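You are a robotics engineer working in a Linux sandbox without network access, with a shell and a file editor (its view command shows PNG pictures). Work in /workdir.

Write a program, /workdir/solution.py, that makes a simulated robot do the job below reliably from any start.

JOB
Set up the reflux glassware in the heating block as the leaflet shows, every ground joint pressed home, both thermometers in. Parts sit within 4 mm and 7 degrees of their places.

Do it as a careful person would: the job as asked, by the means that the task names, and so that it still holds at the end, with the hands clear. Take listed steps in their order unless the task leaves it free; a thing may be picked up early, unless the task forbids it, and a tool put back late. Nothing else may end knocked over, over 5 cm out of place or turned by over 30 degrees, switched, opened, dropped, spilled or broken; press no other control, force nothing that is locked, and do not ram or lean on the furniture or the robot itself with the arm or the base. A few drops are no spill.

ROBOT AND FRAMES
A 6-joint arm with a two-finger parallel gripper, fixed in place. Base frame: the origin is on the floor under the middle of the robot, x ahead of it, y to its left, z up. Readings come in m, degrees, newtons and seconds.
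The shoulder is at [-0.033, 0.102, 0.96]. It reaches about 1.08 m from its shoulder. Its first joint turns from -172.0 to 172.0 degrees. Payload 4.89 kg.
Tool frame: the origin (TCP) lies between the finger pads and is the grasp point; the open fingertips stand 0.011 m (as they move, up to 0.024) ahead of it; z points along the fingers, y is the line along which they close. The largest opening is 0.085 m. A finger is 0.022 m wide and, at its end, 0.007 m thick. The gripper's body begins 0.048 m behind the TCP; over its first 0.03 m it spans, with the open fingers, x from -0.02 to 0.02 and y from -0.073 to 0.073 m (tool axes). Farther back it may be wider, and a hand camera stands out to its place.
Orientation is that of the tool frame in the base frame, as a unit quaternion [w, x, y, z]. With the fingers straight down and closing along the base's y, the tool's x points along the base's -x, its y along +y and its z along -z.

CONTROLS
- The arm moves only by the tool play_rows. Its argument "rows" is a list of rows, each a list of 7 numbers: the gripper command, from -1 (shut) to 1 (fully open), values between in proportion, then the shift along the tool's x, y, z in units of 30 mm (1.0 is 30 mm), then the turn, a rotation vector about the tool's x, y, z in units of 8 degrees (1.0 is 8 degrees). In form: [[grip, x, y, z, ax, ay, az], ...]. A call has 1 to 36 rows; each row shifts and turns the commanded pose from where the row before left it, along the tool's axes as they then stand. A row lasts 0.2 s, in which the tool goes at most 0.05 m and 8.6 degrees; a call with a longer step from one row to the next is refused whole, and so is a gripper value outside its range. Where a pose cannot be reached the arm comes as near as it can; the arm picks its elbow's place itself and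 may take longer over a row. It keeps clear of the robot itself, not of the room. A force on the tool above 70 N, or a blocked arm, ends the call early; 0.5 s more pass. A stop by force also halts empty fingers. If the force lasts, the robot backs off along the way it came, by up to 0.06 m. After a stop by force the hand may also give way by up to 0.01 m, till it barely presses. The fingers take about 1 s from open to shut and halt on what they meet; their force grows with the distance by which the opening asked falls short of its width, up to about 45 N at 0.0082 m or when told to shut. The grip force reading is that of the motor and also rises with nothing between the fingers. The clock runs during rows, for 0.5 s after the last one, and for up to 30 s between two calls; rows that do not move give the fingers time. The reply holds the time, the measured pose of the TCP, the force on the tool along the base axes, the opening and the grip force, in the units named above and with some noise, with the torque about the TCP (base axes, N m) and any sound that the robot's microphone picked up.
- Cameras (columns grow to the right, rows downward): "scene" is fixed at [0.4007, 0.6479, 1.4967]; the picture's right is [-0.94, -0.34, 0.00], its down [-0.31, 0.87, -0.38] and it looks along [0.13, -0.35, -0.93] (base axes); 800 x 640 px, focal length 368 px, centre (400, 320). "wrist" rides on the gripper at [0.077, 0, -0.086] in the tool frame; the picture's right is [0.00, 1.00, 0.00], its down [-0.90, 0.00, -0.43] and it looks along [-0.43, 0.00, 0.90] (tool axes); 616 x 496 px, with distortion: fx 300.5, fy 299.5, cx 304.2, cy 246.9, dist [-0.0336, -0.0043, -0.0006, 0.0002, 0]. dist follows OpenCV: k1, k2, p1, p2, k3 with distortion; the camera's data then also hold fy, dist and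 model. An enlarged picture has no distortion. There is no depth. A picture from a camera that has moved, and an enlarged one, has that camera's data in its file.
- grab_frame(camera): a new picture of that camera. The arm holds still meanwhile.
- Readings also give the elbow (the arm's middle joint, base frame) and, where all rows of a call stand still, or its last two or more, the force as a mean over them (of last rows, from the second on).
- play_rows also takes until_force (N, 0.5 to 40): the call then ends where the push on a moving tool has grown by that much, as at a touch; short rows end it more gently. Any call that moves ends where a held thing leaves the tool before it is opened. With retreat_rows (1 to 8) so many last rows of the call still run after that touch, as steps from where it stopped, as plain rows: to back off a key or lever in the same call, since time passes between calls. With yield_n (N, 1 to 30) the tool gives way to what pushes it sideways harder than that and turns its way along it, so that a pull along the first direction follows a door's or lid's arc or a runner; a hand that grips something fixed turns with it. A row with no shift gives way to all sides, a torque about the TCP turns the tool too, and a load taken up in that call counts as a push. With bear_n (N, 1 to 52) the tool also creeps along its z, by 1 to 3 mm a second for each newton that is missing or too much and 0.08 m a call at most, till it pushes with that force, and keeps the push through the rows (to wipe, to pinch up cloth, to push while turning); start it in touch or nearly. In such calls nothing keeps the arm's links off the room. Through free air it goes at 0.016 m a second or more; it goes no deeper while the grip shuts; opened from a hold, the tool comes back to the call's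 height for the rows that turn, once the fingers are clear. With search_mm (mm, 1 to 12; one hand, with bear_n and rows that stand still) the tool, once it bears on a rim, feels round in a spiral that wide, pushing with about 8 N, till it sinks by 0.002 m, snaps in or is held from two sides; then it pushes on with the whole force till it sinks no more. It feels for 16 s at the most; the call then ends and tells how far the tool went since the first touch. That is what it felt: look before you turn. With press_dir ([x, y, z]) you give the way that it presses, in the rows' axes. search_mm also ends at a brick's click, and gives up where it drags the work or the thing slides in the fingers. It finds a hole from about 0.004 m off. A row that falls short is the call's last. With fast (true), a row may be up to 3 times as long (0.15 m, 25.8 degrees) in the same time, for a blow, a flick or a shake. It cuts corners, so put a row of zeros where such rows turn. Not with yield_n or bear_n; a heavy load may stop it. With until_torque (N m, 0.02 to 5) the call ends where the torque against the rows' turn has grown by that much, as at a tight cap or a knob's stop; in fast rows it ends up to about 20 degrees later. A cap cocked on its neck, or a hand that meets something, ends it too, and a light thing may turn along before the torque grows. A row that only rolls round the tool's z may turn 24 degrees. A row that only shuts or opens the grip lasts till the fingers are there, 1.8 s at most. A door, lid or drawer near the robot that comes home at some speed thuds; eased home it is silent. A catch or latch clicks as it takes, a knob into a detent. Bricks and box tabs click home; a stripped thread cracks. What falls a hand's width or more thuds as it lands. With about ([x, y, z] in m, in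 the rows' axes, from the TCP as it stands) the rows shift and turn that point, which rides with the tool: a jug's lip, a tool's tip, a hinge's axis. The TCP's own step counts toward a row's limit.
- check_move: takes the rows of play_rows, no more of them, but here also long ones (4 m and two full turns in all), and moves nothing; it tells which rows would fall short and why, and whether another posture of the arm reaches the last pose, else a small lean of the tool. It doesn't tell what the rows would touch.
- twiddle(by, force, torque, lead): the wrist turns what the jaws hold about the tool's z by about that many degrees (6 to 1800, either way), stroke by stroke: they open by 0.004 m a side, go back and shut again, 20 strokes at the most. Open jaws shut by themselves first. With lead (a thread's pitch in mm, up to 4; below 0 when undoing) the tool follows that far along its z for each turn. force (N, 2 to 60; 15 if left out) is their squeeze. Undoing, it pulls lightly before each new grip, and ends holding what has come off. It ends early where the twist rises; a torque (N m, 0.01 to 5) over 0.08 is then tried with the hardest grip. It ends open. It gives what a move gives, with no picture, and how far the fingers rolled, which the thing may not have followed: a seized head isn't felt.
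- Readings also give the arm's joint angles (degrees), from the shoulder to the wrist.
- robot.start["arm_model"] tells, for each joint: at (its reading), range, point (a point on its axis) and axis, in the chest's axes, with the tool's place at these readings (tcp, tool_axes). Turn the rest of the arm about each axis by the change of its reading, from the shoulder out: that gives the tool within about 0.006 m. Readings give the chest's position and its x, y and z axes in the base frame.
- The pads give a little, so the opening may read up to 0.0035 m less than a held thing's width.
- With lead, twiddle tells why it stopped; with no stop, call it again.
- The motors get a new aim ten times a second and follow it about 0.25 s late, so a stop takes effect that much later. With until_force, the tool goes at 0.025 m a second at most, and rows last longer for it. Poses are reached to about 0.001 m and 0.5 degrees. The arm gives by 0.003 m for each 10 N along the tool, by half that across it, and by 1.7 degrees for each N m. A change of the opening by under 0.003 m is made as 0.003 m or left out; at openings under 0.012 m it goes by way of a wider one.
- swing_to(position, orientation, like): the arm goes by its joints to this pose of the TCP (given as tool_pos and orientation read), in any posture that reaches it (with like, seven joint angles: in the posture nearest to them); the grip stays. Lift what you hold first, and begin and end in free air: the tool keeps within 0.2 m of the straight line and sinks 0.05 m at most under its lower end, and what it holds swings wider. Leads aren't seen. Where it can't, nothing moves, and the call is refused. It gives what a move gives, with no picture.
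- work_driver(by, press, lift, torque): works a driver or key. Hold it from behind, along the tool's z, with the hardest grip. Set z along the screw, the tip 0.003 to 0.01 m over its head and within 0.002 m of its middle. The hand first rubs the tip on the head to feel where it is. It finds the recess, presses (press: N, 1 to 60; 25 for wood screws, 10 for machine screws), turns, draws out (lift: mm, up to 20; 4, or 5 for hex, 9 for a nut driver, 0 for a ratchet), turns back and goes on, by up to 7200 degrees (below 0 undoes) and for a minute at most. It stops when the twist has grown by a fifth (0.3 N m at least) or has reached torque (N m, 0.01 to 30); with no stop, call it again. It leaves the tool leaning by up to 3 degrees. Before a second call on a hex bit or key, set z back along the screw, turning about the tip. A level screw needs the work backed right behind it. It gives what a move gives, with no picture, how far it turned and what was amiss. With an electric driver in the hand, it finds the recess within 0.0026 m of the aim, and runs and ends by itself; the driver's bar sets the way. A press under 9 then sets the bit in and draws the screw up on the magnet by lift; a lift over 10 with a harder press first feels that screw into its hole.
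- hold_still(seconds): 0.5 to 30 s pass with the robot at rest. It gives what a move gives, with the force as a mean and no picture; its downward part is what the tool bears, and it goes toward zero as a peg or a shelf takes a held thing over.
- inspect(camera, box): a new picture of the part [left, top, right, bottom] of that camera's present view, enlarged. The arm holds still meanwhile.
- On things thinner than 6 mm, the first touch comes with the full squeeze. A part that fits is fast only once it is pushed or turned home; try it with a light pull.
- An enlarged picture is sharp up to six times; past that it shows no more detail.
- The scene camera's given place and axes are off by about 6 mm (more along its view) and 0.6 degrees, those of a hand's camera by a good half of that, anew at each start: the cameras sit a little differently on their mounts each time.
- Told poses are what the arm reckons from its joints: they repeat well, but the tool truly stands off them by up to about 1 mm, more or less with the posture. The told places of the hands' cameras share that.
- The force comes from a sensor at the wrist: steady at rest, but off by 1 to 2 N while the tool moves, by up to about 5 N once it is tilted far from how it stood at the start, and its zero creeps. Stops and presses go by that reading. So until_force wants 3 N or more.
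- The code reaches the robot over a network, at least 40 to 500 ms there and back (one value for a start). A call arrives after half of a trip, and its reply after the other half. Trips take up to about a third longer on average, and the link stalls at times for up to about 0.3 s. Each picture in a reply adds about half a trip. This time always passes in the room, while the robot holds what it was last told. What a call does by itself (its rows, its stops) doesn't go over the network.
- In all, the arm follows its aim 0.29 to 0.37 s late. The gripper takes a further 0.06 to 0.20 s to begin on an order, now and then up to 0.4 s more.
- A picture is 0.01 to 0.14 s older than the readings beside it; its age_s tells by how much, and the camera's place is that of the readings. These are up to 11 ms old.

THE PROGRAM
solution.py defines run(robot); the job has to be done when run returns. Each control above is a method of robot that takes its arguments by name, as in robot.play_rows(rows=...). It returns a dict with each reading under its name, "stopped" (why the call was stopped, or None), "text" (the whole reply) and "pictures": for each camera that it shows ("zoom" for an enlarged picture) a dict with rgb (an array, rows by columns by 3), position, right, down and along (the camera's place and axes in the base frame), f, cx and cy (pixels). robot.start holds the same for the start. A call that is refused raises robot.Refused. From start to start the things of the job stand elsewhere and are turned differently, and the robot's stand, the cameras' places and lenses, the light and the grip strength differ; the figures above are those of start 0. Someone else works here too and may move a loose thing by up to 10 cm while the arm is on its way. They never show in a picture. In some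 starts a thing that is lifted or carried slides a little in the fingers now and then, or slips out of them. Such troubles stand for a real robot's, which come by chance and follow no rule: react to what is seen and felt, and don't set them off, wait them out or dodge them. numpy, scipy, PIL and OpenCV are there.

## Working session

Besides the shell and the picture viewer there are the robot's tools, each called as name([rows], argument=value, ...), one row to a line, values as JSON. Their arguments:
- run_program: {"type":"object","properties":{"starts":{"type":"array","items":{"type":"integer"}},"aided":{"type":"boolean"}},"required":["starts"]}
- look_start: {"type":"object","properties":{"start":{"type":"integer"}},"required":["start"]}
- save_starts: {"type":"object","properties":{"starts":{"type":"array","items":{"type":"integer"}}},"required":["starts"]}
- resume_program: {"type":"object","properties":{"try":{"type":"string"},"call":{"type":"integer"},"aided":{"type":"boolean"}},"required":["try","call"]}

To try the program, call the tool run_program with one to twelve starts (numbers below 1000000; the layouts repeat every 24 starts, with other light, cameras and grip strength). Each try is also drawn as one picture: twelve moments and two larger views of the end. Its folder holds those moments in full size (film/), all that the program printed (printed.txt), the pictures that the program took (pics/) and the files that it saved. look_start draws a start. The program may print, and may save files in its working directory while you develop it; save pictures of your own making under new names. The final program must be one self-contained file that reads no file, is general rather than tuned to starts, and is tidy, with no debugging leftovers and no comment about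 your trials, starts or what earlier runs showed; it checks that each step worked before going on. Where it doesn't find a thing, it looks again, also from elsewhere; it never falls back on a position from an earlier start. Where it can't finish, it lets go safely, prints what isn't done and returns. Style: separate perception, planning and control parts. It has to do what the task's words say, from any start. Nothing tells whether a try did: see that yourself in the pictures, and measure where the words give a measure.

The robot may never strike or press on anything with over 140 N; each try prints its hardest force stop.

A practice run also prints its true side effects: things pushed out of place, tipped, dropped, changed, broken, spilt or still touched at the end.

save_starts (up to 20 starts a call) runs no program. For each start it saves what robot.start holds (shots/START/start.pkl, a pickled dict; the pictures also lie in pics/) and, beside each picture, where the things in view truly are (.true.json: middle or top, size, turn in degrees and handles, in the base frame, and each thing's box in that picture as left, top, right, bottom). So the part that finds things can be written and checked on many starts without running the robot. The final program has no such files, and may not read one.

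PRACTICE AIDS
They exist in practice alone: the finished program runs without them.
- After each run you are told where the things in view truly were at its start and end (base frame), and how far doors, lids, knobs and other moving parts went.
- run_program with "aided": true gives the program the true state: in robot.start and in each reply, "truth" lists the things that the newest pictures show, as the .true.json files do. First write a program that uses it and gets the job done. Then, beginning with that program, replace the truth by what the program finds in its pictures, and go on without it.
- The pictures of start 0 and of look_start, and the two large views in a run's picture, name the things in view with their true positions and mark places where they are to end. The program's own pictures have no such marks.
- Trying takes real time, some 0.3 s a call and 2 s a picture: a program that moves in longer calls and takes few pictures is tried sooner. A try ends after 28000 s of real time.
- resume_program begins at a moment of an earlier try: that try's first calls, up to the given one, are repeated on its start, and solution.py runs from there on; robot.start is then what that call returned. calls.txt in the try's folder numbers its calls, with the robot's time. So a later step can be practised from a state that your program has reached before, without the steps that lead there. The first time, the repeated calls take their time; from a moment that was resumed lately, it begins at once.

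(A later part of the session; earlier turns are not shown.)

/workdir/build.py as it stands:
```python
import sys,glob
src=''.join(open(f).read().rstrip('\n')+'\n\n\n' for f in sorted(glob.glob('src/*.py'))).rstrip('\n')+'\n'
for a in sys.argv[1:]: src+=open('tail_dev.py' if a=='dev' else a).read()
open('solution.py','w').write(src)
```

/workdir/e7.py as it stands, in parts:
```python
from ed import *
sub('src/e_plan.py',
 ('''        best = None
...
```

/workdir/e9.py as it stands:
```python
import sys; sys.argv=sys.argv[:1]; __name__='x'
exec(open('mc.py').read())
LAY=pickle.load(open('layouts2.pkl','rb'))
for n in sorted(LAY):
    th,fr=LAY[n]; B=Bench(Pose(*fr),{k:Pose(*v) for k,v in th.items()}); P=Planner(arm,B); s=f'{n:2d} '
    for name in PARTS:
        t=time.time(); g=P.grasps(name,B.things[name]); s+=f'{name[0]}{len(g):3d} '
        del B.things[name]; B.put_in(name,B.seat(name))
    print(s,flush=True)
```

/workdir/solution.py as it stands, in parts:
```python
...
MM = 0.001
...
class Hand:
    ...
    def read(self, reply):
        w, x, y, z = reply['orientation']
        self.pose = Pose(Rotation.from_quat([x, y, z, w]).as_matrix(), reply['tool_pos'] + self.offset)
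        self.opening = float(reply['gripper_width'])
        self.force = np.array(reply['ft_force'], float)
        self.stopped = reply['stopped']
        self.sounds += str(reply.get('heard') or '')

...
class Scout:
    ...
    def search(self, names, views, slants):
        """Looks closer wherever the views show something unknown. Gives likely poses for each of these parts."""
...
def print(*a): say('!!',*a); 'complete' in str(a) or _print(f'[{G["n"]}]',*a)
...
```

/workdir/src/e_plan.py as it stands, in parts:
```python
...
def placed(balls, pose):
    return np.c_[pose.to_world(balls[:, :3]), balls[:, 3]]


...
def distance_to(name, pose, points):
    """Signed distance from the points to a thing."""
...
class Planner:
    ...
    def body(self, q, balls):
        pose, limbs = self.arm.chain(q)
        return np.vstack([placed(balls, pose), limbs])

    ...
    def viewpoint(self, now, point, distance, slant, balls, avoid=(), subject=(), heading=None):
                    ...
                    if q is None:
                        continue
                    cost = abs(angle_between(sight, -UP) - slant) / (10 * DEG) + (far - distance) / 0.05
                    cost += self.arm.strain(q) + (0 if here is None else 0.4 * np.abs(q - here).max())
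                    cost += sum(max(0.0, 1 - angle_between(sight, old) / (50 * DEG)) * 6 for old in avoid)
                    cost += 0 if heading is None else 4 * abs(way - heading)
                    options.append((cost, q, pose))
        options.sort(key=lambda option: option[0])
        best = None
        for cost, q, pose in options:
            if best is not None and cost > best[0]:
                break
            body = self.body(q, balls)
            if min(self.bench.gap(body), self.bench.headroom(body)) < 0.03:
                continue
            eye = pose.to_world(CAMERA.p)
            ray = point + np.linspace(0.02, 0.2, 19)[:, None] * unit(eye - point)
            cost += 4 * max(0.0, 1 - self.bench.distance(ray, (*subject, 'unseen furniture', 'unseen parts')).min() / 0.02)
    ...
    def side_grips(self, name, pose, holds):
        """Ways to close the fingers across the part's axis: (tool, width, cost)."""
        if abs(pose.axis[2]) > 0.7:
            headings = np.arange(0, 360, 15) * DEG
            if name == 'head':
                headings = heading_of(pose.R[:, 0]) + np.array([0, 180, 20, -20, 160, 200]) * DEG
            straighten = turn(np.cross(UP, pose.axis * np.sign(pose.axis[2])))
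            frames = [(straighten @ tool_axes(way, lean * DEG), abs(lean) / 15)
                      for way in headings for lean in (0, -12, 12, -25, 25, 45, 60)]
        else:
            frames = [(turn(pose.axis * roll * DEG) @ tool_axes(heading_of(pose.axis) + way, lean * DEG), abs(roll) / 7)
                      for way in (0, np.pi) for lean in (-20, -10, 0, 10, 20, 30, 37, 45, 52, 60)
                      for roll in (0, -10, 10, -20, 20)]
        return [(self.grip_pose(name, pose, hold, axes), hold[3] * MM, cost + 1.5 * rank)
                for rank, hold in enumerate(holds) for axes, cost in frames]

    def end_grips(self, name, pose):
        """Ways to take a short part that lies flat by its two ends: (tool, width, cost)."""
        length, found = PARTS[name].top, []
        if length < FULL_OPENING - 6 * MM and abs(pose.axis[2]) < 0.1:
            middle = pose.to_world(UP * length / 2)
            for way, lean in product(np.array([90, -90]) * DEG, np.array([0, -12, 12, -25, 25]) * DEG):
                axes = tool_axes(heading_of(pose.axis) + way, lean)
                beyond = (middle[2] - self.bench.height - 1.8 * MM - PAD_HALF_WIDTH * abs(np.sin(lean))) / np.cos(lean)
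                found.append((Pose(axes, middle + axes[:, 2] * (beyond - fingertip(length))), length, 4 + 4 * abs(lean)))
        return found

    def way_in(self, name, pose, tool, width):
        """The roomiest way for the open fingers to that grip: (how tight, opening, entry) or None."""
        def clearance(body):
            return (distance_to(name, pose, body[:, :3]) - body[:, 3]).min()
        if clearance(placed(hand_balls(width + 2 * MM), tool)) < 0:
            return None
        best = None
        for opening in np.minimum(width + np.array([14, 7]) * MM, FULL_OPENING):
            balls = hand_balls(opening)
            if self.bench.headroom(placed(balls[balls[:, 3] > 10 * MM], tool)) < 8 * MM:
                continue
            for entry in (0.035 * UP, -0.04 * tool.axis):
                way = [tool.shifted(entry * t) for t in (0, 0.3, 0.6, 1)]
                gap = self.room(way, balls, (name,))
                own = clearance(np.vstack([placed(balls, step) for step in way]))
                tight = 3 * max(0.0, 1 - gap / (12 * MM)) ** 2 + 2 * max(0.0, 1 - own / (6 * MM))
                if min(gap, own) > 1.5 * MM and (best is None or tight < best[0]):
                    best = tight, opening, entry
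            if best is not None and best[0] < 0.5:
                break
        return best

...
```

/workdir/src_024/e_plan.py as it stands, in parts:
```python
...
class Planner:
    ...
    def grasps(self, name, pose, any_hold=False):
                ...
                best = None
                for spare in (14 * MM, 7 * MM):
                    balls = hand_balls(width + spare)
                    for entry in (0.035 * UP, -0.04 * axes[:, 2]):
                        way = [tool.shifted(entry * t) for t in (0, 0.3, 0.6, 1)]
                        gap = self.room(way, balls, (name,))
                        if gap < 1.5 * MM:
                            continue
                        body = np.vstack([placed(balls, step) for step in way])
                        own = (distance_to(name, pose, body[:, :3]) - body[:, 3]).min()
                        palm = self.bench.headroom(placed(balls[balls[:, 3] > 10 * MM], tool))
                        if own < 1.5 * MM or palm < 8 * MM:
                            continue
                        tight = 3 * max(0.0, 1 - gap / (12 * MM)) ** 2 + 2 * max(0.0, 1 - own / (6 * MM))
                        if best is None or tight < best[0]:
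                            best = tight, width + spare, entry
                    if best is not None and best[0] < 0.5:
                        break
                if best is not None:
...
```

```bash
cd /workdir && grep -c "width + 2 \* MM" runs/030_start51/solution.py; cat ed.py; python - <<'E'
import re
p='src/e_plan.py'; s=open(p).read()
old=s[s.index("        def clearance(body):"):s.index("        best = None\n        for opening in")]
s=s.replace(old,"")
s=s.replace("""                own = clearance(np.vstack([placed(balls, step) for step in way]))
""","""                body = np.vstack([placed(balls, step) for step in way])
                own = (distance_to(name, pose, body[:, :3]) - body[:, 3]).min()
""")
s=s.replace("cost + 1.5 * rank)","cost + 2.5 * rank)").replace("length, 4 + 4 * abs(lean)))","length, 2.5 + 4 * abs(lean)))")
open(p,'w').write(s)
E
python build.py && python e9.py
```

```text
1
def sub(p,*pairs):
    p='src/'+p+'.py' if '.' not in p else p
    s=open(p).read()
    for a,b in pairs:
        assert s.count(a)==1,(p,s.count(a),a)
        s=s.replace(a,b)
    open(p,'w').write(s)
def block(p,start,end,new):
    """replace from start up to (not including) end"""
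    p='src/'+p+'.py' if '.' not in p else p
    s=open(p).read(); assert s.count(start)==1,(p,s.count(start),start)
    i=s.index(start); j=len(s) if end is None else s.index(end,i+len(start))
    open(p,'w').write(s[:i]+new+s[j:])
 0 v145 d 92 h 57 a 64 s104 c117 t 34 
 1 v124 d 54 h  0 a 67 s 88 c 91 t 41 
 2 v148 d 31 h 71 a 80 s126 c 97 t 69 
 3 v160 d 77 h 71 a 69 s 90 c 98 t 44 
 4 v142 d 43 h 62 a 21 s157 c 58 t 52 
 5 v161 d 72 h 66 a 72 s 98 c134 t 42 
 6 v134 d 26 h 38 a 33 s131 c138 t 66 
 7 v121 d 89 h 55 a 69 s100 c116 t 79 
 8 v161 d 50 h 70 a 43 s126 c 90 t 47 
 9 v 91 d 20 h 43 a 31 s133 c129 t 51 
10 v101 d 84 h 41 a 35 s103 c139 t 55 
11 v 85 d 97 h 58 a 46 s 44 c132 t 35 
```

```bash
cd /workdir && sed -n 115,236p src/b_shapes.py; cat src/c_vision.py
```

```text
        self.members = [(SHAPES[name], pose) for name, pose in members]
        self.floor = floor

    def contour(self, eye, step):
        found = []
        for shape, pose in self.members:
            points, tangents = shape.contour(pose.to_local(eye), step)
            points, tangents = pose.to_world(points), tangents @ pose.R.T
            seen = points[:, 2] > self.floor
            for other, place in self.members:
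                if other is not shape:
                    seen &= ~other.hides(place.to_local(points), place.to_local(eye))
            found.append(np.c_[points, tangents][seen])
        return np.hsplit(np.vstack(found), 2)


CONE = [(1, 6.2), (20, 7.25)]          # the inner half of a ground joint
COLLAR = [(20, 9.8), (23, 9.8)]
COLLAR_EDGES = [(0, 5.4), (20, 9.8), (23, 9.8)]


def socket(top):
    return [(top - 22.5, 8.6), (top, 9.65)]


def socket_edges(top):
    return [(top, 9.65), (top, 7.5), (top - 22.5, 8.6)]


SHAPES = {
    'vial': Shape().lathe([(1, 14), (50, 14), (50, 8.6), (58, 8.6), (80, 9.65)], [(0.4, 13.65), (80, 9.7), (80, 7.45)]),
    'dial': Shape().lathe([(0, 0.6), (0.6, 0.88), (1.2, 1.16), (1.8, 1.44), (2.4, 1.72), (3, 2), (62, 2), (62, 16), (73, 16), (74, 15)],
                          [(62, 16), (74, 15)]),
    'head': Shape().lathe(CONE + COLLAR + [(23, 6.5), (48, 6.5), (54, 8.6)] + socket(76.5),
                          COLLAR_EDGES + socket_edges(76.5))
                   .lathe([(50, 5), (60, 5)] + socket(82.5), socket_edges(82.5), x=42)
                   .tube([(7, 0, 34.5), (35, 0, 41), (39.5, 0, 44), (42, 0, 50)], 5),
    'adapter': Shape().lathe(CONE + COLLAR + [(23, 11), (40, 11)],
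                             [(0, 5.4), (20, 9.8), (23, 11), (40, 11)]),
    'stem': Shape().lathe([(0, 3), (132, 3), (132, 6.9), (144, 6.9), (144, 3), (175, 3)],
                          [(131.8, 6.9), (144.1, 6.9), (175.2, 2.8)]),
    'condenser': Shape().lathe(CONE + COLLAR + [(23, 6), (29.2, 6), (29.2, 13), (87.7, 13), (87.7, 6), (92.5, 6)] + socket(115),
                               COLLAR_EDGES + [(29.2, 13), (87.7, 13)] + socket_edges(115)),
    'tube': Shape().lathe(CONE + COLLAR + [(23, 5.85), (31, 10.4), (64.5, 10.4), (71, 4.8), (78.3, 4.8)],
                          COLLAR_EDGES + [(28.2, 8.85), (58.3, 10.3), (75, 4.6), (78.3, 4.7)]),
    'block': Shape().slab(130.3, 85.3, 38).ring((0, 0, 38), 14.3).ring((-48, 0, 38), 2.7)
                    .ring((44, 20, 38), 8.8).ring((44, -20, 38), 8.8),
    'block top': Shape().slab(130.3, 85.3, 38),
    'low rack': Shape().slab(170, 60, 34),
    'high rack': Shape().slab(190, 60, 50),
    'leaflet': Shape().outline([(-210, -66, 90), (-210, -96, 0), (210, -96, 0), (210, -66, 90)]),
}


@dataclass(frozen=True)
class Part:
    """What handling needs to know of a part, in mm."""
    title: str
    bulk: tuple        # cylinders (x, low z, high z, radius) that enclose it
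    holds: tuple       # (x, low z, high z, width) of the stretches to grip it by; the first to mount it
    floor: float       # the fingers stay above this z while it is mounted
    carrier: str       # what it is mounted in
    mouth: tuple       # where that thing's opening is, in that thing's frame
    depth: float       # how far it goes in
    ground: bool       # whether it has a ground joint, which has to be pressed home
    clear: float       # the share of its edges that a close view usually shows
    rests: tuple       # (tilt in degrees, turn about its axis in degrees, height of its origin) on the bench

    @property
    def length(self):
        return max(high for _, _, high, _ in self.bulk) * MM

    @property
    def top(self):
        return max(high for x, _, high, _ in self.bulk if x == 0) * MM

    @property
    def middle(self):
        return np.array([max(x for x, _, _, _ in self.bulk) * MM / 2, 0.0, self.length / 2])

    @property
    def grip(self):
        return np.array([0.0, 0.0, sum(self.holds[0][1:3]) * MM / 2])


PARTS = {
    'vial': Part('reaction vial', ((0, 0, 55, 14), (0, 55, 80, 9.7)), ((0, 24, 50, 28),), 35,
                 'block', (0, 0, 38), 30, False, 0.7, ((0, 0, 0), (90, 90, 14), (180, 0, 80))),
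    'dial': Part('dial thermometer', ((0, 0, 62, 2), (0, 62, 74, 16)),
                 ((0, 62, 74, 32), (0, 25, 45, 4), (0, 10, 30, 4)), 45,
                 'block', (-48, 0, 38), 30, False, 0.7, ((77, 90, 1.7), (91.6, 90, 17.8), (180, 0, 74))),
    'head': Part('two-necked head', ((0, 0, 20, 7.3), (0, 20, 23, 9.8), (0, 23, 54, 7), (0, 54, 76.5, 9.7),
                                     (42, 60, 82.5, 9.7), (42, 42, 60, 5), (12, 30, 41, 6), (22, 33, 43, 6),
                                     (32, 35, 46, 6)),
                 ((0, 56, 76, 19), (42, 62, 82, 19), (0, 4, 23, 19.6)), 50,
                 'vial', (0, 0, 80), 20, True, 0.4, ((90, 90, 9.5), (90, -90, 9.5))),
    'adapter': Part('thermometer adapter', ((0, 0, 20, 7.3), (0, 20, 40, 11)), ((0, 23, 40, 22), (0, -6, 16, 14)), 16,
                    'head', (0, 0, 76.5), 20, True, 0.65, ((90, 90, 11.1), (180, 0, 40))),
    'stem': Part('stem thermometer', ((0, 0, 175, 3), (0, 132, 144, 7)), ((0, 132, 144, 14),), 134,
                 'adapter', (0, 0, 40), 130.3, False, 0.75, ((88.3, 90, 3),)),
    'condenser': Part('air condenser', ((0, 0, 23, 7.3), (0, 20, 26, 9.8), (0, 26, 88, 13), (0, 88, 115, 9.7)),
                      ((0, 60, 88, 26),), 56, 'head', (42, 0, 82.5), 20, True, 0.55, ((90, 90, 13), (180, 0, 115))),
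    'tube': Part('drying tube', ((0, 0, 20, 7.3), (0, 20, 68, 10.5), (0, 68, 78.5, 4.8)),
                 ((0, 33, 63, 21), (0, -6, 16, 14)), 25, 'condenser', (0, 0, 115), 20, True, 0.45, ((90, 90, 10.5),)),
}
# Weights of a pixel's tint that sum to over 1 where it has the part's colour.
COLOURS = {'adapter': (0, -5), 'tube': (3.5, 0), 'stem': (1.5, 3), 'condenser': (-5, 0)}
RACKS = {'condenser': ('low rack', 13.7 * MM), 'stem': ('high rack', 3 * MM)}    # with the height of the part's origin

# Boxes (low corner, high corner) that enclose the furniture of the bench; the high rack has a peg.
FURNITURE = {
    'block': [((-65, -42.5, 0), (65, 42.5, 38))],
    'low rack': [((-85, -30, 0), (85, 30, 34))],
    'high rack': [((-95, -30, 0), (95, 30, 50)), ((-38, -16, 50), (38, 16, 76))],
    'unseen furniture': [((0, -600, 0), (800, 600, 190)), ((280, -600, 0), (800, 600, 270))],
    'unseen parts': [((0, -600, 0), (800, 600, 80))],
}
LEAFLET = np.array([210, 96, 265]) * MM      # half its width, half its depth and its height; a tent


BENCH_HEADING = 45 * DEG                     # the way in which the bench lies from the robot
BENCH_HEIGHT, BENCH_WIDTH = 0.74, 1.2
# ======================================================================================
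# Perception
# ======================================================================================

class View:
    """An undistorted picture with the place of its camera."""

    def __init__(self, picture, mount, fingers):
        """fingers: balls (x, y, z, radius) in the camera's frame that block its sight."""
        self.rgb = picture['rgb']
        self.f = float(picture['f'])
        self.middle = np.array([picture['cx'], picture['cy']]) - 0.5
        self.size = np.array(self.rgb.shape[1::-1])
        u, _, vt = np.linalg.svd(np.c_[picture['right'], picture['down'], picture['along']])
        self.told = Pose(u @ vt, np.array(picture['position'], float))
        self.camera = self.told @ mount
        self.fingers = fingers[fingers[:, 2] > 2 * fingers[:, 3]]
        self.heeded = self.unblocked = self._beside_fingers(1 * MM)

    def _beside_fingers(self, margin):
        mask = np.ones(self.rgb.shape[:2], np.float32)
        for x, y, z, r in self.fingers:
            column, row = self.middle + self.f * np.array([x, y]) / z
            cv2.circle(mask, (int(column), int(row)), int(self.f * (r + margin) / z), 0, -1)
        return mask

    def project(self, points):
        v = self.camera.to_local(points)
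        return self.middle + self.f * v[..., :2] / np.maximum(v[..., 2:], 1e-3)

    def holds(self, pixels, margin=3):
        return ((pixels > margin) & (pixels < self.size - 1 - margin)).all(-1)

    def shows(self, pixels):
        """Which pixels lie in the picture and beside the fingers."""
        column, row = np.clip(pixels, 0, self.size - 1).astype(int).T
        return self.holds(pixels) & (self.unblocked[row, column] > 0)

    def scale(self, point):
        """Pixels per metre at that point."""
        return self.f / max(self.camera.to_local(point)[2], 0.02)

    def scale_at(self, height):
        """Pixels per metre where the middle of the picture meets that height."""
        sight = self.camera.R @ [*((self.size / 2 - self.middle) / self.f), 1]
        return self.f * abs(sight[2]) / (self.camera.p[2] - height)

    def contour(self, shape, pose, step):
        """World points of the shape's visible edges, their pixels and their normals in the picture."""
        points, tangents = shape.contour(pose.to_local(self.camera.p), step)
        points = pose.to_world(points)
        pixels = self.project(points)
        along = unit(self.project(points + 1e-4 * tangents @ pose.R.T) - pixels)
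        return points, pixels, np.c_[along[:, 1], -along[:, 0]]

    @lru_cache(maxsize=12)
    def blurred(self, sigma):
        return cv2.GaussianBlur(np.sqrt(self.rgb.astype(np.float32) + 8), (0, 0), sigma)

    @lru_cache(maxsize=16)
    def grain(self):
        """Per pixel, the direction of fine edges as a doubled angle; 1 long where one is clear."""
        fine = self.blurred(blur_step(0.7)) - self.blurred(blur_step(2.8))
        gx = cv2.Sobel(fine, cv2.CV_32F, 1, 0)
        gy = cv2.Sobel(fine, cv2.CV_32F, 0, 1)
        xx, yy, xy = (cv2.GaussianBlur(t.sum(2), (0, 0), 1.0) for t in (gx * gx, gy * gy, gx * gy))
        noise = np.float32(4 * np.percentile(xx + yy, 40) + 1e-3)
        return np.dstack([xx - yy, 2 * xy]) / (xx + yy + noise)[..., None]

    @lru_cache(maxsize=16)
    def tint(self):
        """Per pixel, red against blue and green against both, as logarithms."""
        r, g, b = np.moveaxis(2 * np.log(self.blurred(2.0)), 2, 0)
        return np.dstack([r - b, g - (r + b) / 2])

    def blind_to(self, hulls):
        """From now on, searches pass over what lies in front of or behind these sets of points."""
        self.heeded = self._beside_fingers(6 * MM)
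        for points in hulls:
            depth = self.camera.to_local(points)[:, 2] - 0.03
            ahead, behind = depth > 0, depth <= 0
            share = (depth[ahead][:, None] / (depth[ahead][:, None] - depth[behind]))[..., None]
            cut = points[ahead][:, None] * (1 - share) + points[behind] * share
            if ahead.any():
                corners = np.clip(self.project(np.r_[points[ahead], cut.reshape(-1, 3)]), -30000, 30000)
                cv2.fillConvexPoly(self.heeded, cv2.convexHull(corners.astype(np.int32)), 0)
        self.field.cache_clear()

    @lru_cache(maxsize=16)
    def field(self, sigma, signed):
        """What searches match: the grain, or if signed the way to the brighter side; then what is heeded."""
        if signed:
            slope = np.dstack(np.gradient(np.log(self.blurred(sigma).sum(2)))[::-1]) * sigma
            values = slope / (np.linalg.norm(slope, axis=2, keepdims=True) + 0.04) * self.heeded[..., None]
        else:
            values = cv2.GaussianBlur(self.grain() * self.heeded[..., None], (0, 0), sigma)
        return np.dstack([values, self.heeded]).astype(np.float32)


def blur_step(sigma):
    """The nearest of a few degrees of blur (px), so that blurred pictures can be used again."""
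    return 2 ** (round(2 * np.log2(max(sigma, 0.7))) / 2)


def sample(image, pixels):
    """Image values at a (rows, columns, 2) array of pixels; 0 outside."""
    return cv2.remap(image, np.asarray(pixels, np.float32), None, cv2.INTER_LINEAR)


def doubled(normals):
    return np.c_[normals[:, 0] ** 2 - normals[:, 1] ** 2, 2 * normals[:, 0] * normals[:, 1]]


def nearest_edges(view, pixels, normals, reach):
    """For each contour pixel, the offset along its normal to the likeliest edge, and a weight."""
    image = view.blurred(blur_step(reach / 6))
    step = max(0.5, reach / 10)
    offsets = np.arange(-round(reach / step) - 2, round(reach / step) + 3) * step
    line = pixels[:, None] + offsets[None, :, None] * normals[:, None]
    beside = (normals[:, ::-1] * [-1, 1])[:, None] * max(1.5, reach / 5)
    profile = sum(sample(image, line + k * beside) for k in (-1, 0, 1))
    slope = np.linalg.norm(profile[:, 2:] - profile[:, :-2], axis=2)
    offsets, line = offsets[1:-1], line[:, 1:-1]
    agrees = np.clip((sample(view.grain(), line) * doubled(normals)[:, None]).sum(2), 0, 1)
    peak = (slope[:, 1:-1] >= slope[:, :-2]) & (slope[:, 1:-1] > slope[:, 2:])
    merit = np.sqrt(slope) * agrees * np.exp(-(offsets / reach) ** 2)
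    best = np.argmax(merit[:, 1:-1] * peak, 1) + 1
    rows = np.arange(len(best))
    a, b, c = slope[rows, best - 1], slope[rows, best], slope[rows, best + 1]
    offset = offsets[best] + step * np.clip((a - c) / (2 * (a - 2 * b + c) - 1e-6), -0.5, 0.5)
    return offset, agrees[rows, best] * peak[rows, best - 1] * view.holds(pixels, reach + 3)


def edge_equations(view, shape, pose, reach, step):
    """Contour points, the way each moves its edge (px per m), the edge's offset (px) and a weight."""
    points, pixels, normals = view.contour(shape, pose, step)
    inside = view.shows(pixels)
    if not inside.any():
        return np.zeros((0, 3)), np.zeros((0, 3)), np.zeros(0), np.zeros(0)
    points, pixels, normals = points[inside], pixels[inside], normals[inside]
    reach = max(reach * view.scale(points.mean(0)), 1.5)
    offset, weight = nearest_edges(view, pixels, normals, reach)
    v = view.camera.to_local(points)
    way = np.c_[normals, -(normals * v[:, :2]).sum(1) / v[:, 2]] * (view.f / v[:, 2:])
    spread = reach / 2.5
    return points, way @ view.camera.R.T, offset, weight / (1 + (offset / spread) ** 2) / spread ** 2


def fit(views, shape, pose, freedom, axes=np.eye(3), pivot=None, reaches=(2.5, 1.8, 1.2, 0.8, 0.6, 0.5, 0.5)):
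    """Moves the pose till the shape's edges lie on those of the pictures.

    freedom: how far the pose may be off, as three shifts along and three turns about the axes.
    """
    freedom = np.maximum(np.asarray(freedom, float), 1e-7)
    pivot = np.zeros(3) if pivot is None else pivot
    moved = np.zeros(6)
    for reach in np.repeat(reaches, 2):
        about = pose.to_world(pivot)
        normal, pull = np.diag(1 / freedom ** 2), -moved / freedom ** 2
        for view in views:
            points, way, offset, weight = edge_equations(view, shape, pose, reach * MM, 1.5 * MM)
            rows = np.c_[way @ axes, np.cross(points - about, way) @ axes]
            normal += rows.T @ (rows * weight[:, None])
            pull += rows.T @ (offset * weight)
        step = np.linalg.solve(normal, pull)
        pose = pose.turned(axes @ step[3:], about).shifted(axes @ step[:3])
        moved += step
    return pose


def support(views, shape, pose):
    """The share of the shape's edges that the pictures show where they should be."""
    values = []
    for view in views:
        _, pixels, normals = view.contour(shape, pose, 1.5 * MM)
        inside = view.shows(pixels)
        if inside.any():
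            values.append((sample(view.grain(), pixels[None, inside])[0] * doubled(normals[inside])).sum(1))
    return float(np.concatenate(values).mean()) if values else 0.0


def sweep(views, shape, poses, shifts, tolerance, step=4 * MM, signed=False, fewest=0):
    """Edge support of every pose at every shift: an array of poses by shifts.

    signed: only outlines count that are brighter inside than outside.
    fewest: so many edge points count in any case, so that no pose gains by hiding faint ones.
    """
    scores = np.zeros((len(poses), len(shifts)), np.float32)
    counts = np.zeros_like(scores)
    whole = np.ones((len(poses), 1), np.float32)
    for view in views:
        values = view.field(blur_step(tolerance * view.scale(poses[0].p)), signed)
        moves = (shifts @ view.camera.R).astype(np.float32)
        for i, pose in enumerate(poses):
            points, _, normals = view.contour(shape, pose, step)
            if not len(points):
                continue
            v = view.camera.to_local(points).astype(np.float32)
            zoom = np.float32(view.f) / np.maximum(v[:, 2] + moves[:, 2:], np.float32(1e-3))
            seen = cv2.remap(values, (v[:, 0] + moves[:, :1]) * zoom + np.float32(view.middle[0]),
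                             (v[:, 1] + moves[:, 1:2]) * zoom + np.float32(view.middle[1]), cv2.INTER_NEAREST)
            wanted = (normals if signed else doubled(normals)).astype(np.float32)
            scores[i] += seen[..., 0] @ wanted[:, 0] + seen[..., 1] @ wanted[:, 1]
            counts[i] += seen[..., 2].sum(1)
            whole[i] = max(whole[i], len(points))
    return scores / np.maximum(counts, np.maximum(0.85 * whole, fewest))


def calibrate(views, shape, pose):
    """Finds how the hand camera truly sits on its mount, from several views of one level thing."""
    freedom = np.r_[[20 * MM] * 3, 1e-7, 1e-7, 5 * DEG, [4 * MM] * 3, [0.4 * DEG] * 3]
    moved = np.zeros(12)
    for reach in np.repeat((8, 6, 4, 2.5, 1.5, 1.0, 0.7, 0.6), 3):
        normal, pull = np.diag(1 / freedom ** 2), -moved / freedom ** 2
        for view in views:
            points, way, offset, weight = edge_equations(view, shape, pose, reach * MM, 3 * MM)
            eye = view.camera
            rows = np.c_[way, np.cross(points - pose.p, way), -way @ eye.R, -np.cross(points - eye.p, way) @ eye.R]
            normal += rows.T @ (rows * weight[:, None])
            pull += rows.T @ (offset * weight)
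        step = np.linalg.solve(normal, pull)
        moved += step
        pose = pose.turned(step[3:6], pose.p).shifted(step[:3])
        mount = Pose(turn(moved[9:]), moved[6:9].copy())
        for view in views:
            view.camera = view.told @ mount
    return mount, pose
```

```bash
cd /workdir && cat src/d_find.py; cat build.py; cat tail_dev.py | head -40
```

```text
def grid(frame, xs, ys):
    """Points of a level grid in that frame."""
    x, y = np.meshgrid(xs, ys, indexing='ij')
    return frame.to_world(np.c_[x.ravel(), y.ravel(), np.zeros(x.size)])


def patch_of_cells(point, height, radius, step):
    span = np.arange(-radius, radius + step / 2, step)
    return grid(upright([*point[:2], height]), span, span)


def mosaic(views, points, plane):
    """plane(view) at the points, as the mean over the views that show them; 0 where none does."""
    total, count = np.zeros(len(points)), np.zeros(len(points))
    for view in views:
        pixels = view.project(points)
        inside = view.shows(pixels)
        if inside.any():
            column, row = np.rint(pixels[inside]).astype(int).T
            total[inside] += plane(view)[row, column]
            count += inside
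    return total / np.maximum(count, 1)


def hulls(name, pose, margin):
    """Sets of points whose convex hulls cover a thing."""
    def box(low, high):
        return np.array(np.meshgrid(*np.c_[np.array(low) - margin, np.array(high) + margin])).reshape(3, -1).T
    if name == 'leaflet':
        width, depth, height = LEAFLET + 12 * MM
        sets = [np.r_[box((-width, -depth, 0), (width, depth, 0)), box((-width, 0, height), (width, 0, height))]]
    elif name in FURNITURE:
        sets = [box(np.array(low) * MM, np.array(high) * MM) for low, high in FURNITURE[name]]
    else:
        ring = np.array([level(w) for w in np.arange(12) * np.pi / 6])
        sets = [np.r_[ring * (r + margin) + [x, 0, low - margin], ring * (r + margin) + [x, 0, high + margin]]
                for x, low, high, r in np.array(PARTS[name].bulk) * MM]
    return [pose.to_world(points) for points in sets]


def pass_over(views, things, margin=4 * MM):
    """Makes searches in these views pass over things that are known already."""
    known = [points for name, pose in things.items() for points in hulls(name, pose, margin)]
    for view in views:
        view.blind_to(known)


def scan(views, shape, poses, cells, tolerance, step, signed=False, each=1):
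    """Tries the poses, given at the origin, on every cell: (score, pose), best first.

    Each patch of cells gives its best poses that differ in their direction.
    """
    _, patches = np.unique(np.floor((cells[:, :2] - cells[:, :2].min(0, initial=9)) / 0.09), axis=0, return_inverse=True)
    axes = np.array([pose.axis for pose in poses])
    found = []
    for patch in range(patches.max(initial=-1) + 1):
        points = cells[patches.ravel() == patch]
        middle = points.mean(0)
        near = [view for view in views if view.holds(view.project(middle), -0.09 * view.scale(middle))]
        scores = sweep(near, shape, [pose.shifted(middle) for pose in poses], points - middle, tolerance, step, signed)
        for _ in range(min(each, len(poses))):
            i, j = np.unravel_index(scores.argmax(), scores.shape)
            found.append((float(scores[i, j]), poses[i].shifted(points[j])))
            scores[axes @ axes[i] > np.cos(30 * DEG)] = -1
    return sorted(found, key=lambda entry: -entry[0])


def fit_level(views, shape, pose, reaches, pivot=None):
    """A fit that only slides and turns the thing on the bench."""
    return fit(views, shape, pose, [10 * MM, 10 * MM, 0, 0, 0, 10 * DEG], pivot=pivot, reaches=reaches)


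def assign(options, apart):
    """One (score, pose) for each thing, so that no two claim the same place and the scores sum highest."""
    def merit(choice):
        middles = [pose.to_world(PARTS[name].middle if name in PARTS else np.zeros(3))[:2]
                   for name, (_, pose) in zip(options, choice)]
        return sum(score for score, _ in choice) - sum(np.linalg.norm(a - b) < apart for a, b in combinations(middles, 2))
    return dict(zip(options, max(product(*options.values()), key=merit)))


# ---- the bench and its furniture

def find_rim(views, frame, middle, outward, length):
    """How far from the middle the first long line lies that runs across the outward way: (score, distance)."""
    half = np.cross(UP, outward) * length / 2 / MM
    steps = np.arange(0.1, 0.72, 0.002)
    scores = sweep(views, Shape().outline([half, -half]), [frame @ upright(middle)],
                   steps[:, None] * (frame.R @ outward), 1.5 * MM, 10 * MM)[0]
    return scores.max(), steps[np.argmax(scores >= 0.8 * scores.max())]


def find_bench(views, frame, things):
    """Corrects the frame in the middle of the bench's front edge by the rims that are seen."""
    pass_over(views, things, 10 * MM)
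    score, front = find_rim(views, frame, [0.25, 0, 0], np.array([-1, 0, 0]), 0.9)
    ahead = 0.25 - front if score > 0.4 else 0.0
    score, side, sign = max((*find_rim(views, frame, [0.27, 0, 0], np.array([0, sign, 0]), 0.4), sign) for sign in (1, -1))
    return frame @ upright([ahead, sign * (side - BENCH_WIDTH / 2) if score > 0.2 else 0.0, 0])


def centre_leaflet(views, pose):
    """Slides the leaflet along its foot till it covers the most of the edge that is seen there."""
    width, depth, _ = LEAFLET
    foot = Shape().outline([(-5, -depth / MM, 0), (5, -depth / MM, 0)])
    steps = np.arange(-36, 37) * 0.01
    edge = sweep(views, foot, [pose], steps[:, None] * pose.R[:, 0], 3 * MM, signed=True)[0]
    cover = np.convolve(edge - 0.3 * (edge != 0), np.abs(steps) < width + MM, 'same')
    return pose.shifted(pose.R[:, 0] * steps[cover > cover.max() - 0.2].mean())


def find_furniture(views, name, cells, count=1):
    """Likely poses of the block, a rack or the leaflet, best first: (score, pose)."""
    headings = np.arange(0, 180, 5) * DEG
    if name == 'leaflet':
        headings = np.arange(-135, -44, 3) * DEG + BENCH_HEADING
    outline = SHAPES['block top' if name == 'block' else name]
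    found = []
    for score, pose in scan(views, outline, [upright([0, 0, 0], way) for way in headings], cells, 3 * MM, 12 * MM, True):
        if len(found) < count and all(np.linalg.norm(pose.p - other.p) > 0.1 for _, other in found):
            pose = fit_level(views, outline, pose, (7, 5, 3, 2))
            if name == 'block':
                both = [fit_level(views, SHAPES[name], pose.turned(UP * way, pose.p), (2, 1.5)) for way in (0, np.pi)]
                pose = max(both, key=lambda pose: support(views, SHAPES[name], pose))
            found.append((score, centre_leaflet(views, pose) if name == 'leaflet' else pose))
    return found


def find_all_furniture(views, frame):
    """The leaflet, the block and the racks, as far as they are seen."""
    things = {}
    near = grid(frame, np.arange(0.03, 0.52, 0.006), np.arange(-0.56, 0.56, 0.006))
    far = grid(frame, np.arange(0.38, 0.72, 0.006), np.arange(-0.48, 0.48, 0.006))
    for name, cells in (('leaflet', far), ('block', near)):
        pass_over(views, things)
        score, pose = find_furniture(views, name, cells)[0]
        if score > 0.45:
            things[name] = pose
    pass_over(views, things)
    racks = {rack: find_furniture(views, rack, near, 3) for rack, _ in RACKS.values()}
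    for name, (rack, _) in RACKS.items():
        racks[rack] = [(score + max(0.0, find_in_rack(views, name, pose)[0] - 0.5), pose) for score, pose in racks[rack]]
    return things | {rack: pose for rack, (score, pose) in assign(racks, 0.08).items() if score > 0.35}


# ---- loose parts

def resting(name, rest, heading=0.0):
    """The pose of a part that rests on a level top, with its middle over the origin."""
    tilt, roll, height = rest
    R = turn(UP * heading) @ turn([0, tilt * DEG, 0]) @ turn(UP * roll * DEG)
    return Pose(R, -R @ PARTS[name].middle * [1, 1, 0] + UP * height * MM)


def clutter(views, points, window):
    """Above 0 near the points where the views show more edges than a bare top has, known things aside."""
    def density(view):
        sharp = (np.linalg.norm(view.grain(), axis=2) > 0.6) * view.heeded
        size = int(window * view.scale_at(points[0, 2])) | 1
        return cv2.blur(sharp, (size, size))
    return mosaic(views, points, density) - 0.06


def unknown_spots(views, cells, things):
    """A few points, near which lies all that the views show on these cells besides the known things."""
    pass_over(views, things, 8 * MM)
    weights, points = clutter(views, cells + UP * 0.012, 24 * MM), []
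    while weights.max() > 0 and len(points) < 14:
        spots, shares = cells[weights > 0], weights[weights > 0]
        near = max(cKDTree(spots).query_ball_point(spots, 0.05), key=lambda near: shares[near].sum())
        points.append(spots[near].mean(0))
        weights[np.linalg.norm(cells - points[-1], axis=1) < 0.065] = 0
    return points


def coloured(views, name, points):
    """Near which points the views show the colour of the part."""
    grey = np.median([np.median(view.tint()[::8, ::8], (0, 1)) for view in views], 0)

    def near(view):
        size = int(20 * MM * view.scale_at(points[0, 2])) | 1
        strong = ((view.tint() - grey) @ COLOURS[name] > 1) * view.heeded
        return cv2.dilate(strong, np.ones((size, size), np.uint8))
    return mosaic(views, points, near) > 0


def racked(name, pose):
    return name in RACKS and pose.axis[2] > 0.9


def in_rack(name):
    """What can be seen of a part that stands in its rack."""
    rack, height = RACKS[name]
    return Group([(name, IDENTITY)], floor=FURNITURE[rack][0][1][2] * MM - height)


def find_in_rack(views, name, rack):
    """Where a part stands in that rack: (how surely, pose). About 1 is a usual sighting."""
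    holes = grid(rack, np.arange(-0.075, 0.076, 0.002), np.arange(-0.012, 0.013, 0.002))
    pass_over(views, {})
    shape = in_rack(name)
    pose = scan(views, shape, [upright(UP * RACKS[name][1])], holes, 1.5 * MM, 3 * MM)[0][1]
    pose = fit(views, shape, pose, [3 * MM, 3 * MM, 0, 1 * DEG, 1 * DEG, 0], reaches=(2.5, 1.8, 1.2))
    return support(views, shape, pose) / PARTS[name].clear, pose


def find_on_bench(views, name, cells, things, count=4, by_colour=True):
    """Likely poses of a part whose middle is over one of the cells, best first: (how surely, pose)."""
    part, shape = PARTS[name], SHAPES[name]
    pass_over(views, things, 3 * MM)
    found = []
    for rest in part.rests:
        middles = cells + resting(name, rest).to_world(part.middle)
        likely = clutter(views, middles, 24 * MM + part.middle[0]) > 0
        if by_colour and name in COLOURS:
            likely &= coloured(views, name, middles)
        headings = np.arange(0, 360, 5 if part.length < 0.1 else 3) * DEG if rest[0] % 180 else [0.0]
        found += scan(views, shape, [resting(name, rest, way) for way in headings], cells[likely], 1.2 * MM, 4 * MM, each=2)
    fitted = []
    for _, pose in sorted(found, key=lambda entry: -entry[0])[:3 * count]:
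        pose = fit_level(views, shape, pose, (2.5, 1.8, 1.2, 0.8), part.middle)
        joint, *single = [float(sweep(some, shape, [pose], np.zeros((1, 3)), 0, 1.5 * MM)[0, 0])
                          for some in [views] + [[view] for view in views]]
        fitted.append((min(joint, max(single)) / part.clear, pose))
    return sorted(fitted, key=lambda entry: -entry[0])[:count]


def refine(views, name, pose, height):
    """The exact pose of a loose part, from close views: (how surely, pose)."""
    part, shape = PARTS[name], SHAPES[name]
    if racked(name, pose):
        shape = in_rack(name)
        pose = fit(views, shape, pose, [3 * MM, 3 * MM, 0.03 * MM, 1 * DEG, 1 * DEG, 0], pivot=part.grip)
    else:
        pose = fit(views, shape, pose, [3 * MM] * 3 + [3 * DEG] * 3, pivot=part.middle)
        middle = pose.to_world(part.middle)
        for rest in part.rests:
            flat = resting(name, rest, heading_of(pose.axis)).shifted([*middle[:2], height])
            askew = angle_between(flat.axis, pose.axis) + (name == 'head') * angle_between(flat.R[:, 0], pose.R[:, 0])
            if askew < 5 * DEG and abs(flat.to_world(part.middle)[2] - middle[2]) < 3 * MM:
                pose = fit(views, shape, flat, [3 * MM, 3 * MM, 0.03 * MM, 0, 0, 3 * DEG], pivot=part.middle,
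                           reaches=(1.2, 0.8, 0.6, 0.5))
                break
    scores = np.array([support([view], shape, pose) for view in views]) / part.clear
    return min(scores.mean(), 2 * scores.min()), pose


# ---- parts in the hand and in their places

def find_in_hand(views, name, tool, gripped, doubt, touch=None):
    """The pose in the tool frame of a part that may have slid between the pads since it was gripped.

    doubt: how likely it is that the part has slid other than along its axis.
    touch: the plane (normal, offset) of a mouth in the tool frame, when the part met its rim or its bottom.
    """
    part, shape = PARTS[name], SHAPES[name]

    def centred(pose):
        return fit(views, shape, pose, [0, 1 * MM, 0, 0.3 * DEG, 0, 0.3 * DEG], tool.R, part.grip, (1.5, 1, 0.7, 0.5))
    pose, step = centred(tool @ gripped), 0.7 * MM
    grip, hinge = pose.to_world(part.grip), tool.R[:, 1]
    turns = np.arange(-40, 41) * step / part.grip[2]
    turns = turns[np.abs(turns) < 16 * DEG]
    across, along = np.array(list(product(np.arange(-16, 17) * step, np.arange(-42, 15) * step))).T
    slides = across[:, None] * np.cross(hinge, pose.axis) + along[:, None] * pose.axis
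    poses = [pose.turned(hinge * angle, grip) for angle in turns]
    seen = sum(view.shows(view.contour(shape, pose, 2 * MM)[1]).sum() for view in views)
    scores = sweep(views, shape, poses, slides, 0.35 * MM, 2 * MM, fewest=seen) / part.clear
    aside, down = (across / MM) ** 2 + (turns[:, None] / DEG) ** 2, (along / MM) ** 2
    odds = np.exp(-aside / 0.6) * (np.exp(-down / 0.6) + 0.1 / (1 + down / 25)) + doubt / (1 + (aside + down) / 25) ** 2
    odds *= np.exp((scores - scores.max()) / 0.04)
    ends = tool.to_local(np.array([option.p for option in poses])[:, None] + slides)
    if touch is not None:
        sunk = (touch[1] - ends @ touch[0]) / MM
        odds *= np.exp(-(sunk / 1.1) ** 2) + 0.1 * np.exp(-((sunk - part.depth) / 2) ** 2) + 1e-4
    best = np.unravel_index(odds.argmax(), odds.shape)
    near = odds * (np.linalg.norm(ends - ends[best], axis=2) < 1.5 * MM)
    near /= near.sum()
    return tool.inverse() @ centred(pose.turned(hinge * (near.sum(1) @ turns), grip).shifted(near.sum(0) @ slides))


def stack_of(names):
    """The poses of these mounted parts in the frame of the vial, whose x points to the side neck."""
    poses = {'vial': IDENTITY}
    for name in names:
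        part = PARTS[name]
        if part.carrier in poses:
            poses[name] = poses[part.carrier] @ upright((np.array(part.mouth) - UP * part.depth) * MM)
    return poses


def stack_shape(names):
    return Group(stack_of(names).items(), floor=PARTS['vial'].depth * MM)


def find_stack(views, names, vial, leaning):
    """The pose of the vial, which can turn in the block with all that it carries, and lean by about that angle."""
    shape, pivot = stack_shape(names), np.array([0, 0, 15 * MM])
    about = vial.to_world(pivot)
    pass_over(views, {})
    span = np.linspace(-1.5, 1.5, 7) * leaning
    searches = [[(x, y, 0) for x in span for y in span]]
    if 'head' in names:
        searches = 2 * ([[UP * angle for angle in np.arange(-30, 31, 2) * DEG]] + searches)
    for turns in searches:
        options = [vial.turned(vector, about) for vector in turns]
        vial = options[int(sweep(views, shape, options, np.zeros((1, 3)), 1.2 * MM, 3 * MM).argmax())]
    return fit(views, shape, vial, [0.3 * MM, 0.3 * MM, 0.1 * MM, leaning, leaning, 3 * DEG * ('head' in names)],
               pivot=pivot, reaches=(1.8, 1.2, 0.8, 0.6, 0.5))


def find_in_seat(views, name, seat):
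    """A part that should be in this seat: (how surely, how far it stands proud)."""
    part = PARTS[name]
    shape = Group([(name, IDENTITY)], floor=part.depth * MM)
    pass_over(views, {})
    rises = np.arange(-2 * MM, min(part.depth * MM, 0.03), 0.7 * MM)
    sides = np.arange(-3, 3.1, 1) * MM if name in ('dial', 'stem') else np.array([-0.7, 0, 0.7]) * MM
    shifts = np.array([(x, y, z) for x in sides for y in sides for z in rises])
    scores = sweep(views, shape, [seat], shifts, 0.5 * MM, 1.5 * MM)[0] - 0.03 * (np.abs(shifts[:, 2]) > 1.5 * MM)
    pose = fit(views, shape, seat.shifted(shifts[scores.argmax()]), [1 * MM] * 3 + [1 * DEG] * 3,
               pivot=np.array([0, 0, (part.depth * MM + part.length) / 2]), reaches=(1.2, 0.8, 0.6, 0.5))
    return support(views, shape, pose) / part.clear, float((pose.p - seat.p) @ seat.axis)


import sys,glob
src=''.join(open(f).read().rstrip('\n')+'\n\n\n' for f in sorted(glob.glob('src/*.py'))).rstrip('\n')+'\n'
for a in sys.argv[1:]: src+=open('tail_dev.py' if a=='dev' else a).read()
open('solution.py','w').write(src)

# ---------------- development tail
import resource, pickle, time, sys, traceback
np.set_printoptions(linewidth=220, suppress=True, precision=1)
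NAMES={'vial':'reaction vial','dial':'dial thermometer','head':'two-necked head','adapter':'thermometer adapter','stem':'stem thermometer','condenser':'air condenser','tube':'drying tube','block':'heating block'}
PICS=[]; CALLS=[]; G={'job':None,'t0':time.process_time(),'clock':0,'n':0,'truth':{}}
def pack(o):
    if isinstance(o,View): return ('View',o.index,pack(o.told.inverse()@o.camera))
    if isinstance(o,Pose): return ('Pose',o.R,o.p)
    if isinstance(o,dict): return {k:pack(v) for k,v in o.items()}
    if isinstance(o,list): return [pack(v) for v in o]
    if isinstance(o,tuple): return tuple(pack(v) for v in o)
    if isinstance(o,(Shape,Group)): return 'shape'
    return o
_print=print; VERB=open('verbose.txt','w')
def say(*a): _print(f'[{G["n"]:3d} p{len(PICS):<3d}]',*a,file=VERB,flush=True)
def print(*a): say('!!',*a); 'complete' in str(a) or _print(f'[{G["n"]}]',*a)
def err(name,pose):
    t=G['truth'].get(NAMES[name])
    if t is None or pose is None: return ''
    mid=PARTS[name].middle if name in PARTS else UP*0.019
    return f"err {(pose.to_world(mid)-G['job'].hand.offset-t['centre'])/MM} tilt {angle_between(pose.axis,UP)/DEG:.1f}/{t['tilt']}"+(f" yaw {heading_of(pose.R[:,0])/DEG:.1f}/{t['yaw']}" if name in('head','block') else '')
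class Spy:
    def __init__(s,r): s.r=r; s.start=r.start; s.Refused=r.Refused
    def __getattr__(s,k):
        def call(**a):
            r=getattr(s.r,k)(**a); G['n']+=1; G['clock']=r.get('clock',G['clock'])
            if k=='inspect':
                z=dict(r['pictures']['zoom']); z['rgb']=cv2.imencode('.png',z['rgb'],[cv2.IMWRITE_PNG_COMPRESSION,1])[1]; PICS.append((z,r.get('truth'),G['job'].hand.offset)); G['truth'].update({t['name']:t for t in r.get('truth') or []})
            if r.get('heard'): (say if r['heard']=='snap' else print)('   heard',r['heard']); G['snaps']=G.get('snaps',0)+str(r['heard']).count('snap')
            if r.get('stopped') and 'until_force' not in a: print('   STOPPED',r['stopped'][:80])
            return r
        return call
_vi=View.__init__
def _vinit(s,p,m,f): _vi(s,p,m,f); s.index=len(PICS)-1; PICS[-1][0]['fingers']=f
View.__init__=_vinit
def spy(name,show):
    f=globals()[name]
    def g(*a,**k):
        t=time.process_time(); r=f(*a,**k); CALLS.append((name,pack(a),pack(k),pack(r)))
```

```bash
cd /workdir && python build.py && python -m pyflakes solution.py 2>&1 | head; python - <<'E'
import re,ast,collections
s=open('solution.py').read()
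t=ast.parse(s)
words=collections.Counter(re.findall(r'[A-Za-z_]\w*',s))
for n in ast.walk(t):
    if isinstance(n,(ast.FunctionDef,ast.ClassDef)) and words[n.name]<2: print('unused',n.name)
    if isinstance(n,ast.Name) and isinstance(n.ctx,ast.Store) and words[n.id]<2: print('unused var',n.id,n.lineno)
    if isinstance(n,ast.Attribute) and isinstance(n.ctx,ast.Store) and words[n.attr]<2: print('unused attr',n.attr)
    if isinstance(n,ast.FunctionDef):
        used={x.id for x in ast.walk(n) if isinstance(x,ast.Name) and isinstance(x.ctx,ast.Load)}
        for a in n.args.args:
            if a.arg not in used and a.arg!='self': print('unused arg',n.name,a.arg)
        for x in ast.walk(n):
            if isinstance(x,ast.Name) and isinstance(x.ctx,ast.Store) and x.id not in used and x.id!='_': print('unused local',n.name,x.id)
L=s.split('\n'); print(len(L), sum(len(l)>120 for l in L), max(map(len,L)))
for i,l in enumerate(L):
    if len(l)>120: print(i+1,len(l),l.strip()[:150])
print([l for l in L if re.search(r'print\(|open\(|truth|debug|TODO|trial',l)])
E
```

```text
python3.13: No module named pyflakes
unused run
unused __matmul__
2092 27 137
234 136 'dial': Shape().lathe([(0, 0.6), (0.6, 0.88), (1.2, 1.16), (1.8, 1.44), (2.4, 1.72), (3, 2), (62, 2), (62, 16), (73, 16), (74, 15)],
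244 128 'condenser': Shape().lathe(CONE + COLLAR + [(23, 6), (29.2, 6), (29.2, 13), (87.7, 13), (87.7, 6), (92.5, 6)] + socket(115),
608 121 _, patches = np.unique(np.floor((cells[:, :2] - cells[:, :2].min(0, initial=9)) / 0.09), axis=0, return_inverse=True)
633 122 return sum(score for score, _ in choice) - sum(np.linalg.norm(a - b) < apart for a, b in combinations(middles, 2))
653 123 score, side, sign = max((*find_rim(views, frame, [0.27, 0, 0], np.array([0, sign, 0]), 0.4), sign) for sign in (1, -1))
674 121 for score, pose in scan(views, outline, [upright([0, 0, 0], way) for way in headings], cells, 3 * MM, 12 * MM, True):
697 121 racks[rack] = [(score + max(0.0, find_in_rack(views, name, pose)[0] - 0.5), pose) for score, pose in racks[rack]]
773 124 found += scan(views, shape, [resting(name, rest, way) for way in headings], cells[likely], 1.2 * MM, 4 * MM, each=2)
1140 123 raised = [(up + back, self.arm.joints(pose.shifted(UP * up + inward * back), slack)) for up, back in lifts]
1195 123 cost += 4 * max(0.0, 1 - self.bench.distance(ray, (*subject, 'unseen furniture', 'unseen parts')).min() / 0.02)
1224 122 return sum(np.linalg.norm(tool.p - other.p) < 0.015 and np.linalg.norm(turn_vector(tool.R @ other.R.T)) < 18 * DEG
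1251 123 found.append((Pose(axes, middle + axes[:, 2] * (beyond - fingertip(length))), length, 2.5 + 4 * abs(lean)))
1304 122 if distance_to('head', pose, self.bench.things['dial'].to_world(part_balls('dial')[:, :3])).min() < 0.025:
1360 127 cost = 5 * np.maximum(0, 1 - room / 0.13) + np.abs(np.linalg.norm((spots - self.arm.base)[:, :2], axis=1) - 0.72) / 0.1
1483 124 """An enlarged view of what lies within that radius of the point. The balls ride on the tool and block its sight."""
1620 126 self.lay(place for rests in (PARTS[name].rests, [self.ASLANT]) for place in self.planner.free_places(name, rests))
1772 137 for turned, distance, slant in ((180, 0.24, 40), (120, 0.3, 5), (60, 0.24, 35), (0, 0.24, 15), (-60, 0.3, 40), (-120, 0.24, 20)):
1798 126 score, pose = max((refine(views, name, option, bench.height) for rival, option in found if rival > 0.8 * found[0][0]),
1846 124 fitted = fit([view], shape, pose, [2 * MM, 2 * MM, 0, 0, 0, 2 * DEG], pivot=part.middle, reaches=(1.5, 1, 0.7, 0.5))
1856 121 """Measures the block and what stands in it, from two sides. Gives those views, and close ones of these parts."""
1859 124 top = max([bench.things[name].to_world(UP * PARTS[name].length)[2] for name in bench.mounted] + [block.p[2] + 0.04])
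1867 131 close[name].append(self.picture(bench.things[name].to_world(UP * (sunk + length) / 2), (length - sunk) / 2 + 0.03))
1878 123 """Those of these parts that are not seen to be home, with how far they stand proud; infinitely far if not seen."""
1971 123 offset = next_aim([((tool @ load.pose).p - mouth)[:2] for tool in missed], np.cross(UP, hand.pose.R[:, 1])[:2])
2002 123 """Looks at the unchecked parts. Those that are gone count as loose again; those that stand proud, as unpressed."""
2036 122 """Frees the hand, and finds out anew how things stand. A part that is missing may have dropped into its place."""
2083 127 left += [f'the {PARTS[name].title} is not known to be home' for name in dict.fromkeys(self.unchecked + self.unpressed)]
["                print(f'Setback with {step}: {setback}.')", "            print(f'Setback while drawing back: {setback}.')", "    print('The reflux set-up is complete.' if done else 'Not done: ' + '; '.join(job.undone()) + '.')"]
```

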